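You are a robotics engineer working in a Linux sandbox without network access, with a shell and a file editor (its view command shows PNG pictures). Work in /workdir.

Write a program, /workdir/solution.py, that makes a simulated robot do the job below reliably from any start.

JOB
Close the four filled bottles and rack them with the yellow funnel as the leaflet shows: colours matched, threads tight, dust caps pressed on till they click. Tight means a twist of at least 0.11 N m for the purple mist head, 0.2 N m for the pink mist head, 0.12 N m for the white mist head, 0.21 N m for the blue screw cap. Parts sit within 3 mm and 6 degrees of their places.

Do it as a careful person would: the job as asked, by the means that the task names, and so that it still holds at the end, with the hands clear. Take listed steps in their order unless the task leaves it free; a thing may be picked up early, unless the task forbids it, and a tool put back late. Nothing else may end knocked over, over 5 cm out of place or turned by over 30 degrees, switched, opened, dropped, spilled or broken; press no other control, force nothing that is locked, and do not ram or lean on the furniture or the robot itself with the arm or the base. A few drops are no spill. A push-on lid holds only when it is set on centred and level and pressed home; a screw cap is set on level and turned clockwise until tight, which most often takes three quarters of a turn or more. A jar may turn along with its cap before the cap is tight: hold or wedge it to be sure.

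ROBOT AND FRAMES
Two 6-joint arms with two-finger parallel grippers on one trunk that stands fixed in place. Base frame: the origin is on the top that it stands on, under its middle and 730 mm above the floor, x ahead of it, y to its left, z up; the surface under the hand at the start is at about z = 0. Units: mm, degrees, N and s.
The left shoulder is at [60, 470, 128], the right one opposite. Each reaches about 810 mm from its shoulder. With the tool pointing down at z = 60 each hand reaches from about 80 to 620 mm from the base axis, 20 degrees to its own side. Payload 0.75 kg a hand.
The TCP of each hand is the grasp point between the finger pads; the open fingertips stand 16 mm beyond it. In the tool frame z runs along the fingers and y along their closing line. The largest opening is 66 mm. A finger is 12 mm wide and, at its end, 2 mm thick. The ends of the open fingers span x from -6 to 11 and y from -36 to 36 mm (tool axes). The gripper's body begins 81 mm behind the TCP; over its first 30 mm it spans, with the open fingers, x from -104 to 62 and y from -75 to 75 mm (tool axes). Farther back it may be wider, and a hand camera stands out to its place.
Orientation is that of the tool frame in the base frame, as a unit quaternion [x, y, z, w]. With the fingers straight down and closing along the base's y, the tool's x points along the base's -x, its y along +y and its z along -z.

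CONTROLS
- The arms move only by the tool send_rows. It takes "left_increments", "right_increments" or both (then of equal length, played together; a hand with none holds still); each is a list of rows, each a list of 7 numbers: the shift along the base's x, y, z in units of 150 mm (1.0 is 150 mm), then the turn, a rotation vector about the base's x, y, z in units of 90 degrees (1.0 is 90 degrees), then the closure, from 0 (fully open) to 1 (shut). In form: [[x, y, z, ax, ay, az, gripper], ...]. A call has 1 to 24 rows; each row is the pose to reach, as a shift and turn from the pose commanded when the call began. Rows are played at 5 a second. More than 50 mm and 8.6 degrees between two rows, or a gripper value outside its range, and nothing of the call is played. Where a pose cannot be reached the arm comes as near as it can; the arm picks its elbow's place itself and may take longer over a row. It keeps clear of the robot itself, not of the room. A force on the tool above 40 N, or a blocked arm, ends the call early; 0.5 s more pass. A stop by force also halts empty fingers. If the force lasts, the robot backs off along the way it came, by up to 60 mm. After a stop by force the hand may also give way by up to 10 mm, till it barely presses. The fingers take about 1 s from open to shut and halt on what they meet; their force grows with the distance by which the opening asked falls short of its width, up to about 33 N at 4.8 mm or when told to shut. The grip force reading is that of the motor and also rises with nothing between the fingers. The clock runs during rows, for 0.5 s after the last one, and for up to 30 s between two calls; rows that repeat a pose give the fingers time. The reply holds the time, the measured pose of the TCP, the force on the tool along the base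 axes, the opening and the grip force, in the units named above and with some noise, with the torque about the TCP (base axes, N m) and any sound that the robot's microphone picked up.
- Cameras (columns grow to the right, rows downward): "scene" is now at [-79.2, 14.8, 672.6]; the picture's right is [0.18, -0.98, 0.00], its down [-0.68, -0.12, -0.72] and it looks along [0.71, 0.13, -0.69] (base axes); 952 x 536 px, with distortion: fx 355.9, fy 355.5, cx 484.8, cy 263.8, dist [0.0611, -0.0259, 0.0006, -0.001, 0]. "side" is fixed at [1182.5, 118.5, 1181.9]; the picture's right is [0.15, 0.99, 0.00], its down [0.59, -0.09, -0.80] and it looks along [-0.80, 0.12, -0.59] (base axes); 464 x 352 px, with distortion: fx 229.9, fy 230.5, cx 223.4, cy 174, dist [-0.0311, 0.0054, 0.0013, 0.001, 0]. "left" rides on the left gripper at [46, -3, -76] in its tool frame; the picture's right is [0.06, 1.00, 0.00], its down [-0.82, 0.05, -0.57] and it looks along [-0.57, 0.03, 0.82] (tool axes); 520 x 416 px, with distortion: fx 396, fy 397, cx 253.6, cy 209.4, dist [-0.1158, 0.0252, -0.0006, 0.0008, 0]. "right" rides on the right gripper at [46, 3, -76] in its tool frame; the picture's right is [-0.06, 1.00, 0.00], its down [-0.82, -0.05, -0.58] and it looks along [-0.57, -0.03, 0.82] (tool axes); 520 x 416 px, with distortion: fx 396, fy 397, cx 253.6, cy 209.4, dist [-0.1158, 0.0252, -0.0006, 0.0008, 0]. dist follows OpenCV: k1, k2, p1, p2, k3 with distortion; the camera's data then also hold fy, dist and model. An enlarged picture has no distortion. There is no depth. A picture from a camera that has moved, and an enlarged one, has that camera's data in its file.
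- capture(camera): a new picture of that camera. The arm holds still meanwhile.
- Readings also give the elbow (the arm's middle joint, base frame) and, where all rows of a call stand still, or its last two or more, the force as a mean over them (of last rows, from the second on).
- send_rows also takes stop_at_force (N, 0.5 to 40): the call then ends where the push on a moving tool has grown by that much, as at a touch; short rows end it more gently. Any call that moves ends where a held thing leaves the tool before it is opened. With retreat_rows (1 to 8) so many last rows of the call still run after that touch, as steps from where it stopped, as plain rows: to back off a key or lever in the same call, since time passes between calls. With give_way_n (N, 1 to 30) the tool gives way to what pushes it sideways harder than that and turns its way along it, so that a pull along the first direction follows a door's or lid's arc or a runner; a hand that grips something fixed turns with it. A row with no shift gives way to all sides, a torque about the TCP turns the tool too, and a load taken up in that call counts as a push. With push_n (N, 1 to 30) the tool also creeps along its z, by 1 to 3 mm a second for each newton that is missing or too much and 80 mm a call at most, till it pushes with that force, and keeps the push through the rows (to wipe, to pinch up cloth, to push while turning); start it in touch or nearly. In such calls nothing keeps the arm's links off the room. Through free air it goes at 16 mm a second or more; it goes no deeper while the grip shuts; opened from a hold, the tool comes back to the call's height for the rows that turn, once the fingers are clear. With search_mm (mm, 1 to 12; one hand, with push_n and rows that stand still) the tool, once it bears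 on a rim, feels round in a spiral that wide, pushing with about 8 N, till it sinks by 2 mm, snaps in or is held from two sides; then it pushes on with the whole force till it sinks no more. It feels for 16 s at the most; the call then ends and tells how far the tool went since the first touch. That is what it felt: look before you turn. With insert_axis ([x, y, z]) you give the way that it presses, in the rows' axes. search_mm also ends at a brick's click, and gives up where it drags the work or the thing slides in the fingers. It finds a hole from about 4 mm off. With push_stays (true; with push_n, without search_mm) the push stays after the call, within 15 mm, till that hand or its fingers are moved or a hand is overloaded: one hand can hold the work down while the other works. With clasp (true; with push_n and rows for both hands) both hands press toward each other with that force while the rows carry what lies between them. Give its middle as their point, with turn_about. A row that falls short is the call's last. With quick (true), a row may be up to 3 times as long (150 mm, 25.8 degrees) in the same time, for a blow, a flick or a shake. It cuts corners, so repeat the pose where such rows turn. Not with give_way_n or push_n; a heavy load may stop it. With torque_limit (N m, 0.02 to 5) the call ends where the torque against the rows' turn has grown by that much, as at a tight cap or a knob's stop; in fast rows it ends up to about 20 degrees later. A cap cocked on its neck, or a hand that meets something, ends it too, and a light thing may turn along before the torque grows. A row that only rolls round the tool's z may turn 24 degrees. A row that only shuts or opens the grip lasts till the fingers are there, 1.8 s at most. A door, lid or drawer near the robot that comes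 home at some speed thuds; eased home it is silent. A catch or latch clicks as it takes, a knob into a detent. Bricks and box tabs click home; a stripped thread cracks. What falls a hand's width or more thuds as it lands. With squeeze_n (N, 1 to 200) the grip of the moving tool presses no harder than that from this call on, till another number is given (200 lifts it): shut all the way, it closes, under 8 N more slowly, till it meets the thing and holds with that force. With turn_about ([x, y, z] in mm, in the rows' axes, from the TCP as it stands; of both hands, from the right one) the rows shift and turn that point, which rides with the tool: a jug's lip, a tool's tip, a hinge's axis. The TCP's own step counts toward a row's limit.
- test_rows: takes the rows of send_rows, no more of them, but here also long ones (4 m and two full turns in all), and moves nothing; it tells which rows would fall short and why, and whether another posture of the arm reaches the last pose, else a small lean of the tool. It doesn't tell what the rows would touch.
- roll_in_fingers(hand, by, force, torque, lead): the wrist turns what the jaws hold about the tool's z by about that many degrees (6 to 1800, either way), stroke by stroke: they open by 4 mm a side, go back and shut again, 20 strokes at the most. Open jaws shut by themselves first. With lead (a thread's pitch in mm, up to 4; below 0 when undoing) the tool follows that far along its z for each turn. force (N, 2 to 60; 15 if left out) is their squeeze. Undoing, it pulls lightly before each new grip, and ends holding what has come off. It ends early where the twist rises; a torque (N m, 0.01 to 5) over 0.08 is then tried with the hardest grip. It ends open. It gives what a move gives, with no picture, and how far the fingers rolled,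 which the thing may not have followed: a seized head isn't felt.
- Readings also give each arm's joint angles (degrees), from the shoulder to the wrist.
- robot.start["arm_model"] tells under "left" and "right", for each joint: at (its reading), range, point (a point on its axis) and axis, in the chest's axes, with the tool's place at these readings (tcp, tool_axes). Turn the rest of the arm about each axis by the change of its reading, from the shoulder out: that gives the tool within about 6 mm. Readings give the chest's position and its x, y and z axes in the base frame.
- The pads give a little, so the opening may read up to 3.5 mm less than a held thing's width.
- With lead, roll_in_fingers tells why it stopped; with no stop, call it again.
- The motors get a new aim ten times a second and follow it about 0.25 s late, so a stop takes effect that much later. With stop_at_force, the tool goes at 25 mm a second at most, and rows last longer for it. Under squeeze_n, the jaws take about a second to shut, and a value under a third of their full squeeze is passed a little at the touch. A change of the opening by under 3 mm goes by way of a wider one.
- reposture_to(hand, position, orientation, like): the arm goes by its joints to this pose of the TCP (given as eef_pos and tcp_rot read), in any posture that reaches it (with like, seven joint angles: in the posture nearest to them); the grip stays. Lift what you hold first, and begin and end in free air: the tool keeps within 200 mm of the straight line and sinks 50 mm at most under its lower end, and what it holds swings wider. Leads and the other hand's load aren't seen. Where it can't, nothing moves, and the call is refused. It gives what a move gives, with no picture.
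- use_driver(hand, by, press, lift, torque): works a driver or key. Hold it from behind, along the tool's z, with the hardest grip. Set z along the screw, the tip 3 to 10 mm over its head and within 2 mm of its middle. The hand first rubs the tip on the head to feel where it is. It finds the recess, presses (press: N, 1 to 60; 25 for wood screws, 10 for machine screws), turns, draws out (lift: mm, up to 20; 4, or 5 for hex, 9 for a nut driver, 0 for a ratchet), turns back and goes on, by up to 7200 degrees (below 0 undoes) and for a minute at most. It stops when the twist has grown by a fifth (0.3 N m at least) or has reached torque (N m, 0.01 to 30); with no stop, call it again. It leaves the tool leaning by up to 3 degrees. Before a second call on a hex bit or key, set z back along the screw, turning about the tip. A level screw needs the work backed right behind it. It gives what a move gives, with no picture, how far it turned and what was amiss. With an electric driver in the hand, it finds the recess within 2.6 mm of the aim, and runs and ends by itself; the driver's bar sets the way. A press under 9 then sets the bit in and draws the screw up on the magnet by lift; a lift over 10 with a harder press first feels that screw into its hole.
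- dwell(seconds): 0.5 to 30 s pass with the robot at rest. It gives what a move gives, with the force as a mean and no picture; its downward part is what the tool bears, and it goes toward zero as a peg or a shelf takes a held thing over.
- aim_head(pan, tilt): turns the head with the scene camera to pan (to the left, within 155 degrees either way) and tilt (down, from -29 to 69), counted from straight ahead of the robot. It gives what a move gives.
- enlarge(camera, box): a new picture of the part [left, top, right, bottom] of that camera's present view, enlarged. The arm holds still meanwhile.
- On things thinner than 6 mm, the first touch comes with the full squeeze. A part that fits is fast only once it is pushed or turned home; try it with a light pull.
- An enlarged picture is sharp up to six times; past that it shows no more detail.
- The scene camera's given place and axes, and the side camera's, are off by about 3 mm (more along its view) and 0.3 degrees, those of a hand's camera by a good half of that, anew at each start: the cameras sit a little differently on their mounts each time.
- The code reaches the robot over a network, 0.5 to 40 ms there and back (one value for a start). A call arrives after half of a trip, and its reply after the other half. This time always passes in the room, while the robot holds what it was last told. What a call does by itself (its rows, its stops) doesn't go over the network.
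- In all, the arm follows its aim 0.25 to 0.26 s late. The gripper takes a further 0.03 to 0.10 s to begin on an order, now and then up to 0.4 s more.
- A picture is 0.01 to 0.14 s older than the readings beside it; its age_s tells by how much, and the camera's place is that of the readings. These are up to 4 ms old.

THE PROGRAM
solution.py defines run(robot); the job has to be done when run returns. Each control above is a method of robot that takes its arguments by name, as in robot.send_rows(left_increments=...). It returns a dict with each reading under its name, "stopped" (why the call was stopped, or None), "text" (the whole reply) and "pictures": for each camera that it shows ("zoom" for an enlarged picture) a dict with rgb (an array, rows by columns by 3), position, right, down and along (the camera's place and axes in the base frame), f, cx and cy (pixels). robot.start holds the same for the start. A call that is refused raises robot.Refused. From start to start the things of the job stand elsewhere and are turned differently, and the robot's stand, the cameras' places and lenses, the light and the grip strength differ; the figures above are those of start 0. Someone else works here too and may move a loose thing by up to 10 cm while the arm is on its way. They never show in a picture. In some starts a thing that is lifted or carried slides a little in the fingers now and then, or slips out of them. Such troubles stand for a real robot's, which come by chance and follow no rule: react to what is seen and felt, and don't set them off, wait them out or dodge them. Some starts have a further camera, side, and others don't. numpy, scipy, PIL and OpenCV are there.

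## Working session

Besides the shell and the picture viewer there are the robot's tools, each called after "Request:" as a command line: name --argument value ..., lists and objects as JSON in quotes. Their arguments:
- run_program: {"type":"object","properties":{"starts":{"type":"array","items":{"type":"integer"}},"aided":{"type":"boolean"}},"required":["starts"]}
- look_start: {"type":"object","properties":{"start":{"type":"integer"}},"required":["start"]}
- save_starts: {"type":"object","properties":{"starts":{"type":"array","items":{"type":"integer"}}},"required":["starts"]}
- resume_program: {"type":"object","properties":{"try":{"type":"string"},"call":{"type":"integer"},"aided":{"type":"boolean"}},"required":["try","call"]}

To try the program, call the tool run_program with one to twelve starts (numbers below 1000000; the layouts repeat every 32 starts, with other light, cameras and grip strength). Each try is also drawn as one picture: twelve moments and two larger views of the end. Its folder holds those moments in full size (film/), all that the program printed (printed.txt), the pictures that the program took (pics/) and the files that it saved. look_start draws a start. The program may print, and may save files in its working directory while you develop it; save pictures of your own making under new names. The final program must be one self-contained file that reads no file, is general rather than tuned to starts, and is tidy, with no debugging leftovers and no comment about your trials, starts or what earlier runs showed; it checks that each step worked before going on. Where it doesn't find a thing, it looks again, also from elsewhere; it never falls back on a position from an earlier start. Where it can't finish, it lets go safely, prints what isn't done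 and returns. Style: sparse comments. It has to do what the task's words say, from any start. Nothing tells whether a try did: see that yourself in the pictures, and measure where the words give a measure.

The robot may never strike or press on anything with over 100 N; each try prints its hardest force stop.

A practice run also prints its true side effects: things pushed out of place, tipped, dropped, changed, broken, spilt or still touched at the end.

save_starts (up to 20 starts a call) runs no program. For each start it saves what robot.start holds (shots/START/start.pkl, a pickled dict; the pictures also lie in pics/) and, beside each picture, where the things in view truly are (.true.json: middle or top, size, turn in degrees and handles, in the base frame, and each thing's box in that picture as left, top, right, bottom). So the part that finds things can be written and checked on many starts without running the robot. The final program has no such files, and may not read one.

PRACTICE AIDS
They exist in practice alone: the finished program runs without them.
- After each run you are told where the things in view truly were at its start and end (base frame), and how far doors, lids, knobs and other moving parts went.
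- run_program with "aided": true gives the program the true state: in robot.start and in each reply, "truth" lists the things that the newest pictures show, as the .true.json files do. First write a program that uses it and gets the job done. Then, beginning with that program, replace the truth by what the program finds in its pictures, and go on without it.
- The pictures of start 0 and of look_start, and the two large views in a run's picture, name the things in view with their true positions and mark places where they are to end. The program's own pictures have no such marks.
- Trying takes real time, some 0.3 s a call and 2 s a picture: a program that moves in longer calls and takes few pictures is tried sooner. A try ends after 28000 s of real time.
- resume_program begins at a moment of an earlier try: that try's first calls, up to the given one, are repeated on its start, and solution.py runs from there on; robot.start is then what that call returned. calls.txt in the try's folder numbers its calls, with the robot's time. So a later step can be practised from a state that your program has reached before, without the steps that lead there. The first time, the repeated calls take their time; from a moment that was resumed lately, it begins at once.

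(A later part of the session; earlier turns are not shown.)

```bash
cd /workdir && ls && wc -l src/*.py dev/*.py
```

```text
__pycache__
build.sh
dev
pics
py
runs
shots
solution.py
src
start0
    75 src/00_head.py
   158 src/10_arm.py
   292 src/20_view.py
   218 src/25_parts.py
   232 src/30_bot.py
   125 src/40_look.py
   300 src/45_find.py
   224 src/50_hands.py
   232 src/60_job.py
     0 src/99_run.py
    16 dev/aid.py
    25 dev/ca.py
     7 dev/cache.py
    23 dev/cal1.py
    25 dev/cal2.py
    47 dev/cal3.py
    45 dev/cal4.py
    33 dev/cal5.py
  1856 dev/core.py
    14 dev/d1.py
    12 dev/e1.py
     9 dev/ed.py
    27 dev/fr1.py
    23 dev/fr2.py
    24 dev/geo.py
    32 dev/k1.py
    34 dev/k2.py
    24 dev/kin.py
    27 dev/lay.py
    14 dev/ld.py
     9 dev/lg.py
    57 dev/lib0.py
    10 dev/mont.py
    38 dev/pl.py
    12 dev/pl2.py
    19 dev/rec.py
    28 dev/rep.py
    22 dev/shp.py
    13 dev/sv.py
    15 dev/t1.py
    11 dev/tile.py
    97 dev/tr.py
    12 dev/tv.py
    61 dev/vis0.py
    41 dev/vv.py
    37 dev/x1.py
    17 dev/x2.py
    29 dev/x3.py
    84 dev/x4.py
    26 dev/x5.py
    81 dev/x6.py
    69 dev/x7.py
    15 dev/x8.py
    27 dev/x9.py
    16 dev/xa.py
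    57 dev/xb.py
  5076 total
```

```bash
cd /workdir && cat src/50_hands.py
```

```text
# ---------------------------------------------------------------- picking and placing

# The fingertips reach down to 'low' on the part and 'depth' past its axis; they come 'slack' wider than it is.
# A lying cap can also be taken askew, so that it turns between the fingers, or by its ends.
Hold = collections.namedtuple("Hold", "low width depth squeeze slack cost skew", defaults=(0,))
Plan = collections.namedtuple("Plan", "cost arm hold tilt yaw")
# Where a part's foot goes, how far above that it is free, the part that it sits on, and its axis there.
Seat = collections.namedtuple("Seat", "p rise host axis", defaults=(0, None, UP))
HOLDS = {SLIM: [Hold(32, 32, 12, 28, 15, 0), Hold(50, 32, 12, 28, 13, 12), Hold(80, 18, 7, 28, 15, 30)],
         STOUT: [Hold(32, 38, 12, 28, 15, 0), Hold(51, 38, 12, 28, 13, 12), Hold(82, 18, 7, 28, 15, 30)],
         REFILL: [Hold(66, 54, 12, 28, 12, 0), Hold(88, 54, 12, 28, 12, 12), Hold(127.5, 22, 7, 28, 15, 30)],
         FUNNEL: [Hold(48, 52, 8, 10, 14, 0)],
         HEAD: [Hold(74.5, 21, 7, 20, 15, 0), Hold(74, 21, 3.5, 20, 12, 6)],
         DUST_CAP: [Hold(7, 19, 7, 24, 15, 0), Hold(6, 19, 4, 24, 13, 6), Hold(3, 19, 4, 24, 8, 20),
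                    Hold(5, 19, 4, 24, 14, 40, 25), Hold(5, 19, 4, 24, 14, 40, -25), Hold(5, 22, 4, 24, 10, 30, 90)],
         SCREW_CAP: [Hold(3.5, 26, 6, 24, 15, 0), Hold(1.5, 26, 3.5, 24, 13, 6), Hold(1.5, 26, 4, 24, 8, 20),
                     Hold(1.5, 26, 4, 24, 12, 40, 20), Hold(1.5, 26, 4, 24, 12, 40, -20), Hold(1.5, 15, 4, 24, 12, 30, 90)]}
YAWS = rad(np.arange(-180, 180, 10))
TILTS = rad(np.arange(-140, 141, 10))
BACK = 45


def grasp_pose(p, axis, hold, tilt, yaw):
    R = frame(axis) @ about(2, yaw) @ about(1, tilt) @ DOWN @ about(2, rad(hold.skew))
    height = hold.low + hold.depth * np.maximum(np.cos(tilt), 0) + 6 * np.abs(np.sin(tilt))
    return p + axis * np.asarray(height)[..., None] - R[..., 2] * (16 - hold.depth), R


def opening(hold):
    return hold.width + hold.slack


def back_off(part, hold):
    """How far the hand draws back to be clear of a part."""
    return max(BACK, part.shape.height - hold.low + 6)


class Handler(Finder):
    def pose_costs(self, arm, part, at, R, hold, rise, host=None):
        """The cost of having the open hand round a part in each of these poses, and of coming and leaving."""
        cost, joints, gap = np.full(len(at), np.inf), np.zeros((len(at), 6)), opening(hold)
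        ok = np.flatnonzero(R[:, 2, 2] < 0.05)
        if len(ok):
            back = R[ok, :, 2] * back_off(part, hold)
            places = at[ok] + np.array([0 * back, -back / 2, -back, 0 * back + UP * rise / 2, 0 * back + UP * rise])
            q, room = arm.joints_for(places, np.broadcast_to(R[ok], places.shape + (3,)))
            room = np.where(np.abs(q - q[0]).max(-1) < rad(60), room, -1).min(0)
            joints[ok] = q[0]
            X, radii = arm_balls(arm, q[0], gap)
            good = (room > rad(2)) & (X[..., 2].min(-1) > 1)
            good &= clearance(X, radii, [part] + [host] * (host is not None), table=False) > 1
            ok, q, room = ok[good], q[:, good], room[good]
        if len(ok):
            obstacles = self.obstacles(arm, [self.parts[part.name], host])
            X, radii = arm_balls(arm, q, gap)
            free = np.min([clearance(X[..., :TIP_POINTS, :], 0, obstacles, table=False) + 3, arm_room(X),
                           clearance(X[..., TIP_POINTS:, :], radii[TIP_POINTS:], obstacles)], (0, 1))
            cost[ok] = np.where(free > 3.5, 120 / np.maximum(free, 1) + 60 / np.degrees(room), np.inf)
        return cost, joints

    def grasp_costs(self, arm, part, hold, rise, host, tilts):
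        tilt, yaw = np.meshgrid(tilts, YAWS, indexing="ij")
        at, R = grasp_pose(part.p, part.axis, hold, tilt.ravel(), yaw.ravel())
        cost, q = self.pose_costs(arm, part, at, R, hold, rise, host)
        return cost.reshape(tilt.shape), q.reshape(tilt.shape + (6,))

    def lift_for(self, part):
        return 104 - part.p[2] if self.hangs(part) else 32

    def picks(self, part):
        """For each hand and hold, the tilts at which it can take the part, their costs and the joints."""
        for arm, hold in itertools.product(self.arms, HOLDS[part.shape]):
            if hold.skew and abs(part.axis[2]) > 0.2:
                continue
            tilts = TILTS[np.abs(np.abs(TILTS) - np.pi / 2) < rad(1 if hold.skew == 90 else 25 if hold.skew else 180)]
            cost, q = self.grasp_costs(arm, part, hold, self.lift_for(part), None, tilts)
            k = np.isfinite(cost).any(1)
            if k.any():
                yield arm, hold, tilts[k], cost[k], q[k]

    def plan(self, part, seat, picks=None):
        """The best way for one hand to take a part to a seat, or None."""
        plans = []
        for arm, hold, tilts, pick, pick_q in self.picks(part) if picks is None else picks:
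            place, place_q = self.grasp_costs(arm, part.moved(seat.p, seat.axis), hold._replace(skew=90 * (hold.skew == 90)),
                                              seat.rise + 14, seat.host, tilts)
            slant = np.abs(np.abs(tilts) - np.arccos(seat.axis[2]))
            cost = (pick[:, :, None] + place[:, None] + norm(pick_q[:, :, None] - place_q[:, None]) * 1.5
                    + (slant * 15 + (tilts > 0.2) * 6)[:, None, None] + hold.cost)
            t, a, _ = np.unravel_index(cost.argmin(), cost.shape)
            plans.append(Plan(cost.min(), arm, hold, tilts[t], YAWS[a]))
        return min((plan for plan in plans if np.isfinite(plan.cost)), key=lambda plan: plan.cost, default=None)

    def confirm(self, arm, part):
        """Checks with a hand's camera that a part is where it is thought to be, and corrects that."""
        fit = self.relocate(part, self.look(arm))
        if quality(fit) < 0.55:
            raise Lost("the %s is not where it should be" % part.name)
        part.p, part.axis = fit.part.p, fit.part.axis

    def pick(self, part, plan):
        arm, hold = plan.arm, plan.hold
        planned, R = grasp_pose(part.p, part.axis, hold, plan.tilt, plan.yaw)
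        back = R[:, 2] * back_off(part, hold)
        self.park(self.other(arm))
        arm.hold, arm.closure = hold, 1 - opening(hold) / 66
        self.travel(arm, arm.joints_for(planned - back, R)[0])
        self.glance()
        self.confirm(arm, part)
        p, R = min((grasp_pose(part.p, part.axis, hold, plan.tilt, yaw) for yaw in rad(np.arange(360))),
                   key=lambda pose: norm(turn_of(pose[1] @ R.T)))
        if norm(p - planned) > 9:
            raise Trouble("the %s has shifted" % part.name)
        near = p - back + R[:, 2] * (17 if part.shape.opaque else 0)
        self.glide(arm, near, R)
        self.settle(arm, near, R, hold.slack / 10, 2)
        self.glide(arm, p - R[:, 2] * 2, R, 60)
        self.settle(arm, p, R, 1.0, 3)
        self.fingers(arm, 0, squeeze_n=hold.squeeze)
        gap = arm.gap
        if not -4.5 < gap - hold.width < 3:
            raise Lost("the fingers did not close on the %s" % part.name)
        p, R = arm.pose()
        axis = unit(part.axis @ R * ((0, 1, 0) if hold.skew == 90 else (1, 0, 1)))
        arm.held, arm.grip = part, ((part.middle() - p) @ R * (1, 0, 1) - axis * part.shape.middle, axis)
        self.glide(arm, p + UP * self.lift_for(part), R, 50)
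        if self.check_grip(arm, self.look(arm)) > 6 or abs(arm.gap - gap) > 2.5:
            self.lower(arm, p, R, np.linspace(self.lift_for(part), 0, 11)[1:])
            self.let_go(arm)
            self.withdraw(arm, part)
            raise Trouble("the %s slid in the fingers" % part.name)

    def check_grip(self, arm, view):
        """Measures how the part sits in the fingers; gives how far it has slid since the last look."""
        part, (p, R) = arm.held, arm.pose()
        pinch = (p + R[:, 2] * 8 - part.p) @ part.axis
        sights = self.sights(part, [view], 30)
        slide, aside, tip = vec(*itertools.product(np.arange(-3, 15 + part.shape.height / 4, 3), range(-6, 7, 3),
                                                   rad(np.arange(-30, 31, 5)))).T
        axis = turn(R[:, 1] * tip[:, None]) @ part.axis
        foot = part.at(pinch) - axis * pinch - UP * slide[:, None] + np.cross(UP, R[:, 1]) * aside[:, None]
        paint = self.paint_score(part, foot, axis, sights, 2, 60)[0]
        prior = looseness((2.5, 1.5, 2.5), (1, 5, 1), R)
        fits = [self.refine(part, sights, looseness((1.5, 1.5, 1.5), (0.7, 1.5, 0.7), R), pinch, (2.5, 1.5, 1, 0.6))]
        fits += [self.refine(part.moved(foot[k], axis[k]), sights, prior, pinch + slide[k] * part.axis[2], (2.5, 1.5, 1, 0.6))
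                 for k in best_apart(paint, np.c_[slide, aside, tip * 30], 5, 12)]
        fit = max(fits, key=lambda fit: quality(fit) - 0.15 * (fit is not fits[0]))
        self.dbg = fit, fits  # DEV
        if quality(fit) < 0.55:
            return 0.0
        slid = norm(fit.part.middle() - part.middle())
        arm.grip = (fit.part.p - p) @ R, fit.part.axis @ R
        self.carry_along(arm)
        return slid

    def place_pose(self, arm, seat, R):
        """The tool poses, nearest to the orientations R, that have the held part on a seat."""
        R = swing(R @ arm.grip[1], seat.axis) @ R
        return seat.p - R @ arm.grip[0], R

    def aim(self, arm, seat_of, R):
        """Looks at the held part and at what it goes on; gives the tool's pose with the part seated."""
        view = self.look(arm)
        self.check_grip(arm, view)
        host = seat_of().host
        if host is not None:
            sights = [(view, things + [arm.held]) for view, things in self.sights(host, [view])]
            fit = self.refine(host, sights, looseness((1.5, 1.5, 0.5), (0.3, 0.3, 1)), host.shape.height, (2, 1.2, 0.8))
            if fit.edges > 0.4:
                host.p, host.axis = fit.part.p, UP
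        return self.place_pose(arm, seat_of(), R)

    def lower(self, arm, p, R, heights):
        """Goes down by stages till something bears; gives the height that is left."""
        for height in heights:
            stopped = self.straight(arm, p + UP * height, R, 50)
            if stopped or arm.pose()[0][2] - p[2] > height + 1.5 and arm.force[2] > 5:
                break
        return arm.pose()[0][2] - p[2]

    def put(self, arm, seat_of):
        """Sets the held part on its seat and keeps hold of it."""
        part, seat = arm.held, seat_of()
        at, R = self.place_pose(arm, seat, arm.pose()[1])
        at, R = self.place_pose(arm, seat, turn(YAWS[:, None] * seat.axis) @ R)
        cost, q = self.pose_costs(arm, part.moved(seat.p, seat.axis), at, R, arm.hold, seat.rise + 14, seat.host)
        k = np.argmin(cost + norm(q - arm.q) * 1.5)
        if not np.isfinite(cost[k]):
            raise Trouble("the %s cannot be set down as it is held" % part.name)
        self.travel(arm, arm.joints_for(at[k] + UP * (seat.rise + 14), R[k])[0])
        self.glance()
        p, R = self.aim(arm, seat_of, R[k])
        mouth = seat.rise
        if part.shape is HEAD:
            self.hover(arm, p + UP * (mouth + 4), R, 1.5)
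            mouth = 7.5 if seat.host else 0
            self.glide(arm, p + UP * (mouth + 14), R, 60)
            p, R = self.aim(arm, seat_of, R)
        for attempt in range(7):
            aside = about(2, attempt * 2.1)[:, 0] * 1.2 * (attempt > 1)
            self.hover(arm, p + aside + UP * (mouth + 3.5), R, 0.6 if mouth else 1.5)
            if self.lower(arm, p + aside, R, [mouth - 7, 0] if mouth > 12 else [-0.5]) < max(3.5, mouth - 10):
                return
            self.glide(arm, p + UP * (mouth + 14), R, 60)
            p, R = self.aim(arm, seat_of, R)
        raise Trouble("the %s does not go onto its seat" % part.name)

    def hover(self, arm, p, R, within):
        self.glide(arm, p, R, 80)
        held = arm.held
        self.settle(arm, p, R, within, beyond=arm.grip[0] + arm.grip[1] * 72 * (held.shape is HEAD and within < 1))

    def let_go(self, arm):
        """Takes the load off the arm, then opens."""
        if abs(arm.force[2]) > 4:
            self.bear(arm, np.zeros(3))
        arm.held = None
        self.fingers(arm, opening(arm.hold))

    def withdraw(self, arm, part):
        p, R = arm.pose()
        self.glide(arm, p - R[:, 2] * back_off(part, arm.hold), R)
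```

```bash
cd /workdir && cat src/60_job.py dev/xa.py dev/tr.py
```

```text
# ---------------------------------------------------------------- the job

TIGHT = {"purple mist head": 0.11, "pink mist head": 0.2, "white mist head": 0.12, "blue screw cap": 0.21}
STEPS = [["purple-banded bottle", "pink-banded bottle", "white-banded bottle", "refill bottle"], ["yellow funnel"],
         [colour + " mist head" for colour in COLOURS], ["blue screw cap"], [colour + " dust cap" for colour in COLOURS]]
CAPS = DUST_CAP, SCREW_CAP


class Job(Handler):
    def seat(self, part):
        if part.shape is DUST_CAP:
            host = self.parts[part.colour + " mist head"]
            return Seat(host.at(92), 13, host)
        if part.shape is HEAD:
            host = self.parts[part.colour + "-banded bottle"]
            return Seat(host.at(host.shape.height - 79.5), 79.5, host)
        if part.shape is SCREW_CAP:
            host = self.parts["refill bottle"]
            return Seat(host.at(host.shape.height - 7.5), 7.5, host)
        floor = 10 if part.shape is FUNNEL else 8
        return Seat(self.rack.point(4, RACK_HOLES[part.colour][0], floor), 32 - floor)

    def free_places(self, part, count):
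        """Free places on the mat, the roomiest first."""
        places = vec(*[self.board.point(x, y, 8) for x in (-45, -20, 10, 40) for y in range(-180, 181, 20)
                       if x < 0 or y > 70])
        others = [thing for thing in self.neighbours(part) if thing is not self.rack]
        free = clearance(places[:, None] + UP * vec(35, 90)[:, None], 0, others, 150, False) - part.shape.radius
        worth = np.where(free > 10, free - 0.1 * norm(places - part.p), -np.inf)
        return places[best_apart(worth, places, 60, count)]

    def standing_seats(self, part, count=6):
        if part.shape is HEAD or part.shape is FUNNEL:
            holes = [self.board.point(40, y, HANGING[part.shape]) for y in STAND_HOLES]
            return [Seat(p, 94 - p[2]) for p in holes
                    if min(thing.distance(p * (1, 1, 0) + UP * 125) for thing in self.neighbours(part)) > part.shape.radius]
        return [Seat(p) for p in self.free_places(part, count)]

    def lying_seats(self, part):
        for place, heading in itertools.product(self.free_places(part, 4), rad([90, 135, 45, 180, 225, 270, 0, 315])):
            axis = about(2, heading)[:, 0]
            yield Seat(self.resting(part.shape, place, axis), axis=axis)

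    def first_plan(self, part, seats, then=lambda part: True):
        """The first of the seats that a hand can take the part to, and from which the next move can be made."""
        picks = list(self.picks(part))
        for seat in seats if picks else ():
            plan = self.plan(part, seat, picks)
            if plan and then(part.moved(seat.p, seat.axis)):
                return plan, seat
        return None

    def set_aside(self, part, plan, seat):
        self.pick(part, plan)
        self.put(plan.arm, lambda: seat)
        self.let_go(plan.arm)
        part.p, part.axis = seat.p, seat.axis
        self.withdraw(plan.arm, part)
        self.confirm(plan.arm, part)

    def stand_up(self, cap):
        """Stands a cap that lies or is upside down on its open end; tells whether that could be done."""
        for _ in range(4):
            self.tell_ends(cap)
            if angle_between(cap.axis, UP) < 50:
                return True
            way = (self.first_plan(cap, self.standing_seats(cap))
                   or self.first_plan(cap, self.lying_seats(cap), lambda c: self.first_plan(c, self.standing_seats(c, 2))))
            if way is None:
                return False
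            self.set_aside(cap, *way)
        return False

    def end_pattern(self, cap, view, height):
        """How uneven the end of a cap looks: its top is plain, its mouth is not."""
        disc = np.concatenate([about(2, np.linspace(0, 2 * np.pi, 24, False))[:, :, 0] * k for k in (0.25, 0.5, 0.72)])
        X = cap.at(height) + disc * cap.shape.radius @ frame(cap.axis).T
        u = view.pixel(X)
        u = u[view.sees(u) & ~self.hidden(X, view.p, [cap])]
        return np.std(sample(view.tones, u)[:, 0]) if len(u) > 50 else np.nan

    def tell_ends(self, cap):
        """Turns the cap's axis round if it points to the open end."""
        patterns = []
        for height, sign in (cap.shape.height, 1), (0, -1):
            way = unit(sign * cap.axis + UP * 1.1)
            if sign * cap.axis[2] < -0.5:
                patterns.append(np.nan)
                continue
            try:
                view = self.look_at(cap.at(height), 190, way)
            except Trouble:
                patterns.append(np.nan)
                continue
            fit = self.refit(cap, self.sights(cap, [view]))
            patterns.append(self.end_pattern(cap, view, height))
        top, foot = np.nan_to_num(patterns, nan=0.07)
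        if top > foot and abs(cap.axis[2]) < 0.5:
            cap.p, cap.axis = cap.at(cap.shape.height), -cap.axis
        return patterns

    def install(self, part):
        if part.shape in CAPS and angle_between(part.axis, UP) > 50 and not self.stand_up(part):
            raise Trouble("no hand can stand the %s up" % part.name)
        plan = self.plan(part, self.seat(part))
        if plan is None:
            way = self.first_plan(part, self.standing_seats(part), lambda moved: self.plan(moved, self.seat(part)))
            if way is None:
                raise Trouble("no hand can take the %s" % part.name)
            self.set_aside(part, *way)
            return self.install(part)
        arm = plan.arm
        self.pick(part, plan)
        self.put(arm, lambda: self.seat(part))
        if part.shape is DUST_CAP:
            self.press_home(arm, part)
        self.let_go(arm)
        self.done.add(part)
        part.p, part.axis = self.seat(part).p - UP * 6 * (part.shape is DUST_CAP), UP
        if part.name in TIGHT:
            arm = self.screw(arm, part)
        self.withdraw(arm, part)
        self.glance()
        self.confirm(arm, part)

    def press_home(self, arm, part):
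        self.heard = ""
        for force in 8, 14, 20, 26, 32:
            self.bear(arm, -UP * force)
            if "click" in self.heard:
                return

    def screwing_pose(self, arm, part, roll):
        p, R = grasp_pose(part.p, UP, HOLDS[part.shape][0], 0.0, 0.0)
        q = arm.joints_for(p, R)[0]
        q, room = arm.joints_for(p, about(2, q[5] - rad(roll)) @ R)
        return arm.true(q) + (room,)

    def screw(self, arm, part):
        bottle, hold, need = self.seat(part).host, HOLDS[part.shape][0], TIGHT[part.name]
        P, R, room = self.screwing_pose(arm, part, 0)
        if angle_between(arm.pose()[1][:, 2], -UP) > 4:
            self.withdraw(arm, part)
            if room < rad(3):
                self.park(arm)
                arm = self.other(arm)
            P, R, room = self.screwing_pose(arm, part, -165)
            arm.closure = 1 - opening(hold) / 66
            self.travel(arm, arm.joints_for(P + UP * BACK, R)[0])
            self.look(arm)
            self.glide(arm, P, R, 60)
        arm.hold = hold

        def level():
            R = arm.pose()[1]
            return swing(R[:, 2], -UP) @ R

        lean, pivot, tight = 3.0, bottle.at(8), False
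        side = self.rack.R[:, 1] * (-1 if bottle.shape is REFILL else 1)
        for stroke in range(5):
            if stroke:
                P[2] = arm.pose()[0][2]
                self.bear(arm, np.zeros(3), arm.joints_for(P, level())[0])
                self.fingers(arm, hold.width + 13)
            self.roll(arm, -165)
            self.settle(arm, P, level(), 1.2)
            self.fingers(arm, 0, squeeze_n=200 if need > 0.15 else 25)
            if arm.gap < hold.width - 4:
                raise Trouble("the fingers did not close on the %s" % part.name)
            self.bear(arm, -UP * 17)
            if stroke < 2:
                to = 45 if stroke else 165
                tight = self.roll(arm, to, 22, (to + 165) / 120, torque_limit=need + 0.04)
            while arm.q[5] < rad(135) and not tight:
                T = turn(np.cross(UP, side) * rad(lean))
                P[2] = arm.pose()[0][2]
                self.bear(arm, -UP * 15, arm.joints_for(pivot + T @ (P - pivot), T @ level())[0])
                tight = self.roll(arm, np.degrees(arm.q[5]) + 30, 6, 0.25, torque_limit=need + 0.04)
                if abs(arm.torque[2]) > 0.09:
                    lean = min(lean + 1.5, 8)
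            if tight:
                break
        P[2] = arm.pose()[0][2]
        self.bear(arm, np.zeros(3), arm.joints_for(P, level())[0])
        self.settle(arm, P, level(), 1.2)
        self.let_go(arm)
        part.p = part.p - UP * 4.5
        if not tight:
            raise Trouble("the %s did not get tight" % part.name)
        return arm

    def recover(self, part):
        """Gets the hands free after a mishap."""
        for arm in self.arms:
            if arm.held:
                for seat in self.standing_seats(part):
                    try:
                        self.put(arm, lambda: seat)
                        break
                    except Lost:
                        break
                    except Trouble:
                        continue
            if arm.hold and arm.gap < opening(arm.hold) - 3:
                self.let_go(arm)
            if arm.hold and arm.pose()[0][2] < 200:
                self.withdraw(arm, part)

    def persist(self, action, part):
        for attempt in range(4):
            try:
                return action(part)
            except Trouble as trouble:
                print("%s; trying again" % trouble)
                self.done.discard(part)
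                self.recover(part)
                if isinstance(trouble, Lost):
                    self.find(part)
        raise Trouble("the %s could not be put in place" % part.name)

    def work(self):
        self.survey()
        for step in STEPS:
            for name in step:
                for part in self.wanted:
                    if part.shape in CAPS and part not in self.done and angle_between(part.axis, UP) > 50:
                        self.persist(self.stand_up, part)
                self.persist(self.install, self.parts[name])
        for arm in self.arms:
            self.park(arm)


class X(Tr):
    LIMIT=3300
    def tell_ends(s,P):
        s.tag='ends '+P.name; n=P.__dict__.get('n',0); P.n=n+1
        up=abs(P.axis[2])>.5
        if n==0 and not up:
            m=s.board.own(P.middle()); out=vec(m[0]*(abs(m[0])>75),m[1]*(abs(m[1])>220),0)
            if out@P.axis<0: P.p,P.axis=P.at(P.shape.height),-P.axis
        if n>0 and not up and n!=1: return
        for way in [UP] if up else [UP,unit(P.axis+UP*1.1),unit(-P.axis+UP*1.1)][:3 if n==0 else 1]:
            try: v=s.look_at(P.middle(),160,way)
            except Trouble as e: s.say(e); continue
            arm=s.nearer_arm(P.middle()); fit=s.relocate(P,v); s.zoom(arm,v,fit.part.middle(),52)
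        s.say(' ends',P.name,'v%d'%s.nv,r1(P.axis),s.err(P))
        if up and s.robot.truth[P.name]['tilt']>150: P.p,P.axis=P.at(P.shape.height),-UP
def run(robot): trace(robot,X)

# ======== dev tracer
import os, traceback
class Abort(Exception): pass
def r1(v,n=1): return '['+' '.join(('%.*f'%(n,x)).replace('-0.0','0.0') for x in np.ravel(v))+']'
class Tr(Job):
    LIMIT=3600; SKIP=()
    def __init__(s,robot):
        s.f=open('out.txt','w'); s.T0=time.time(); s.nv=0; s.off=np.zeros(3); s.tag=''; s.depth=0; os.makedirs('v',exist_ok=True)
        super().__init__(robot)
    def say(s,*a): print('%d|%.0f'%(len(s.robot.log),s.reply['t']),*a,file=s.f,flush=True)
    def call(s,control,**kw):
        if time.time()-s.T0>s.LIMIT: raise Abort('wall limit')
        r=super().call(control,**kw)
        known=('t:','left','right','chest','head pan')
        extra=' / '.join(l for l in r['text'].split('\n') if l.strip() and not l.startswith(known))
        if control=='send_rows' and (r['stopped'] or 'sound' in extra.lower() or 'hear' in extra.lower()): s.say('  !!',r['stopped'],'|',extra[:160])
        return r
    def err(s,P):
        t=s.robot.truth.get(P.name)
        if t is None or P.p is None: return '(no truth)'
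        return 'e%s t%.0f/%.0f'%(r1(P.at(P.shape.height/2)-vec(*t['centre'])-s.off,0),angle_between(P.axis,UP),t.get('tilt',0))
    def dump(s,v,cam):
        s.nv+=1; v.id=s.nv
        d=dict(png=cv2.imencode('.png',v.rgb)[1],p=v.p,R=v.R,f=v.f,c=v.c,dist=v.dist,blocked=np.packbits(v.blocked>0),camera=cam,tag=s.tag,call=len(s.robot.log),casts=dict(s.casts),
          fit=getattr(v,'fit',None),off=s.off,truth=dict(s.robot.truth),poses=[f.pose for f in (s.rack,s.board,s.leaflet)],done=[P.name for P in s.done],
          parts={n:(P.p,P.axis,P.merit) for n,P in s.parts.items()},
          arms=[dict(q=a.q,gap=a.gap,errors=a.errors,mount_p=a.mount_p,mount_R=a.mount_R,grip=a.grip,hold=a.hold and tuple(a.hold),held=a.held and a.held.name) for a in s.arms])
        pickle.dump(d,open('v/%03d.pkl'%s.nv,'wb'))
    def look(s,arm):
        v=super().look(arm); s.dump(v,arm.name)
        if not v.fit[3] and v.fit[1]>20: s.say('  v%d weak landmark fit %d/%d %.2f'%(v.id,*v.fit[:3]))
        return v
    def zoom(s,arm,view,c,w):
        v=super().zoom(arm,view,c,w); s.dump(v,arm.name if arm else 'scene'); return v
    def find_fixtures(s):
        super().find_fixtures(); t=s.robot.truth
        yb=round((s.rack.p[1]+90)/50)*50-90; s.off=s.rack.p-(210,yb,0); s.say('fixtures',r1(s.rack.pose,2),r1(s.board.pose,2),r1(s.leaflet.pose,2))
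    def survey(s):
        s.tag='survey'; super().survey()
        s.say('survey w%.0f'%(time.time()-s.T0),' | '.join('%s%s %s'%(P.name[:3],P.name.split()[-1][0].upper(),'MISSING' if P.p is None else '%.2f %s'%(P.merit,s.err(P) if P in s.wanted else '')) for P in s.parts.values()))
    def find(s,P,views=()):
        s.tag='find '+P.name; s.say(' find',P.name,'merit %.2f'%P.merit,'v%d'%s.nv); super().find(P,views); s.say(' found',P.name,'%.2f'%P.merit,s.err(P),'v%d'%s.nv)
    def glance(s):
        b={P:P.p for P in s.placed()}; r=s.rack.pose; tag=s.tag; s.tag='glance'; super().glance(); s.tag=tag
        if norm(s.rack.pose-r)>0: s.say('  glance v%d rack moved'%s.nv,r1((s.rack.pose-r)*(1,1,57.3)))
        for P,p in b.items():
            if P not in s.done and not any(P is a.held for a in s.arms) and (P.p is None or norm(P.p-p)>1): s.say('  glance v%d'%s.nv,P.name,'moved',None if P.p is None else r1(P.p-p),s.err(P))
    def pick(s,P,pl):
        s.tag='pick '+P.name; s.say('PICK',P.name,r1(P.p,0),r1(P.axis),pl.arm.name,'tilt %.0f low %.1f skew %d cost %.0f'%(np.degrees(pl.tilt),pl.hold.low,pl.hold.skew,pl.cost),'w%.0f'%(time.time()-s.T0)); super().pick(P,pl)
    def relocate(s,P,v):
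        fit=super().relocate(P,v); s.say('  fit v%d %.2f*%.2f moved %s'%(s.nv,fit.paint,fit.edges,r1(fit.part.middle()-P.middle())),s.err(fit.part)); return fit
    def fingers(s,arm,gap,**kw):
        super().fingers(arm,gap,**kw)
        if gap==0: s.say('  shut gap %.1f F%s'%(arm.gap,r1(arm.force,0)))
    def check_grip(s,arm,v):
        P=arm.held; g=arm.grip; slid=super().check_grip(arm,v); fit,fits=s.dbg
        s.say('  grip v%d %.2f*%.2f%s gap %.1f dmid %s daxis %.1f'%(v.id,fit.paint,fit.edges,'' if fit is fits[0] else ' ALT(%.2f)'%quality(fits[0]),arm.gap,r1(arm.grip[0]-g[0]+(arm.grip[1]-g[1])*P.shape.middle),angle_between(g[1],arm.grip[1])),s.err(P)); return slid
    def aim(s,arm,seat_of,R):
        s.tag='aim '+arm.held.name; h=seat_of().host; b=h and h.p; out=super().aim(arm,seat_of,R)
        if h: s.say('  host moved',r1(h.p-b),s.err(h))
        return out
    def lower(s,arm,p,R,hs):
        m=arm.pose()[0]-p; left=super().lower(arm,p,R,hs); s.say('  lower from',r1(m),'to',r1(arm.pose()[0]-p),'F',r1(arm.force,0)); return left
    def bear(s,arm,push,q=None,rows=2):
        r=super().bear(arm,push,q,rows)
        if s.tag.startswith('press'): s.say('  bear',r1(push,0),'z %.1f F'%arm.pose()[0][2],r1(arm.force,0))
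        return r
    def press_home(s,arm,P):
        s.tag='press '+P.name; s.say('  press z %.1f'%arm.pose()[0][2]); r=super().press_home(arm,P); s.tag=''; return r
    def roll(s,arm,to,*a,**kw):
        r=super().roll(arm,to,*a,**kw)
        if kw: p,R=arm.pose(); s.say('   roll %.0f z %.1f lean %.1f Tz %.2f F%s'%(np.degrees(arm.q[5]),p[2],angle_between(R[:,2],-UP),arm.torque[2],r1(arm.force,0)),r or '')
        return r
    def screw(s,arm,P):
        s.tag='screw '+P.name; s.say(' SCREW',P.name,'w%.0f'%(time.time()-s.T0))
        if 'screw' in s.SKIP: return arm
        return super().screw(arm,P)
    def confirm(s,arm,P):
        s.tag=s.tag if s.tag.startswith('pick') else 'confirm '+P.name; return super().confirm(arm,P)
    def tell_ends(s,P):
        s.tag='ends '+P.name; a=P.axis; r=super().tell_ends(P); s.say(' ends',P.name,'v%d'%s.nv,r1(a),'->',r1(P.axis),r1(r,3)); return r
    def set_aside(s,P,pl,seat):
        s.say('ASIDE',P.name,'to',r1(seat.p,0),r1(seat.axis)); return super().set_aside(P,pl,seat)
    def recover(s,P):
        s.say('RECOVER',traceback.format_exc().splitlines()[-1][11:200]); s.tag='recover'; super().recover(P)
    def persist(s,action,P):
        try: return super().persist(action,P)
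        except Trouble as e:
            s.say('GAVE UP',e); s.failed=getattr(s,'failed',0)+1
            if P.p is None or 'bottle' in P.name or s.failed>2: raise
def trace(robot,cls=Tr):
    robot=Rec(robot).fill(); B=cls(robot)
    try: B.work(); B.say('FINISHED w%.0f'%(time.time()-B.T0))
    except BaseException as e:
        B.say('EXC',repr(e),*['%s:%d'%(f.name,f.lineno) for f in traceback.extract_tb(e.__traceback__)][-7:])
    B.f.close(); robot.save()
```

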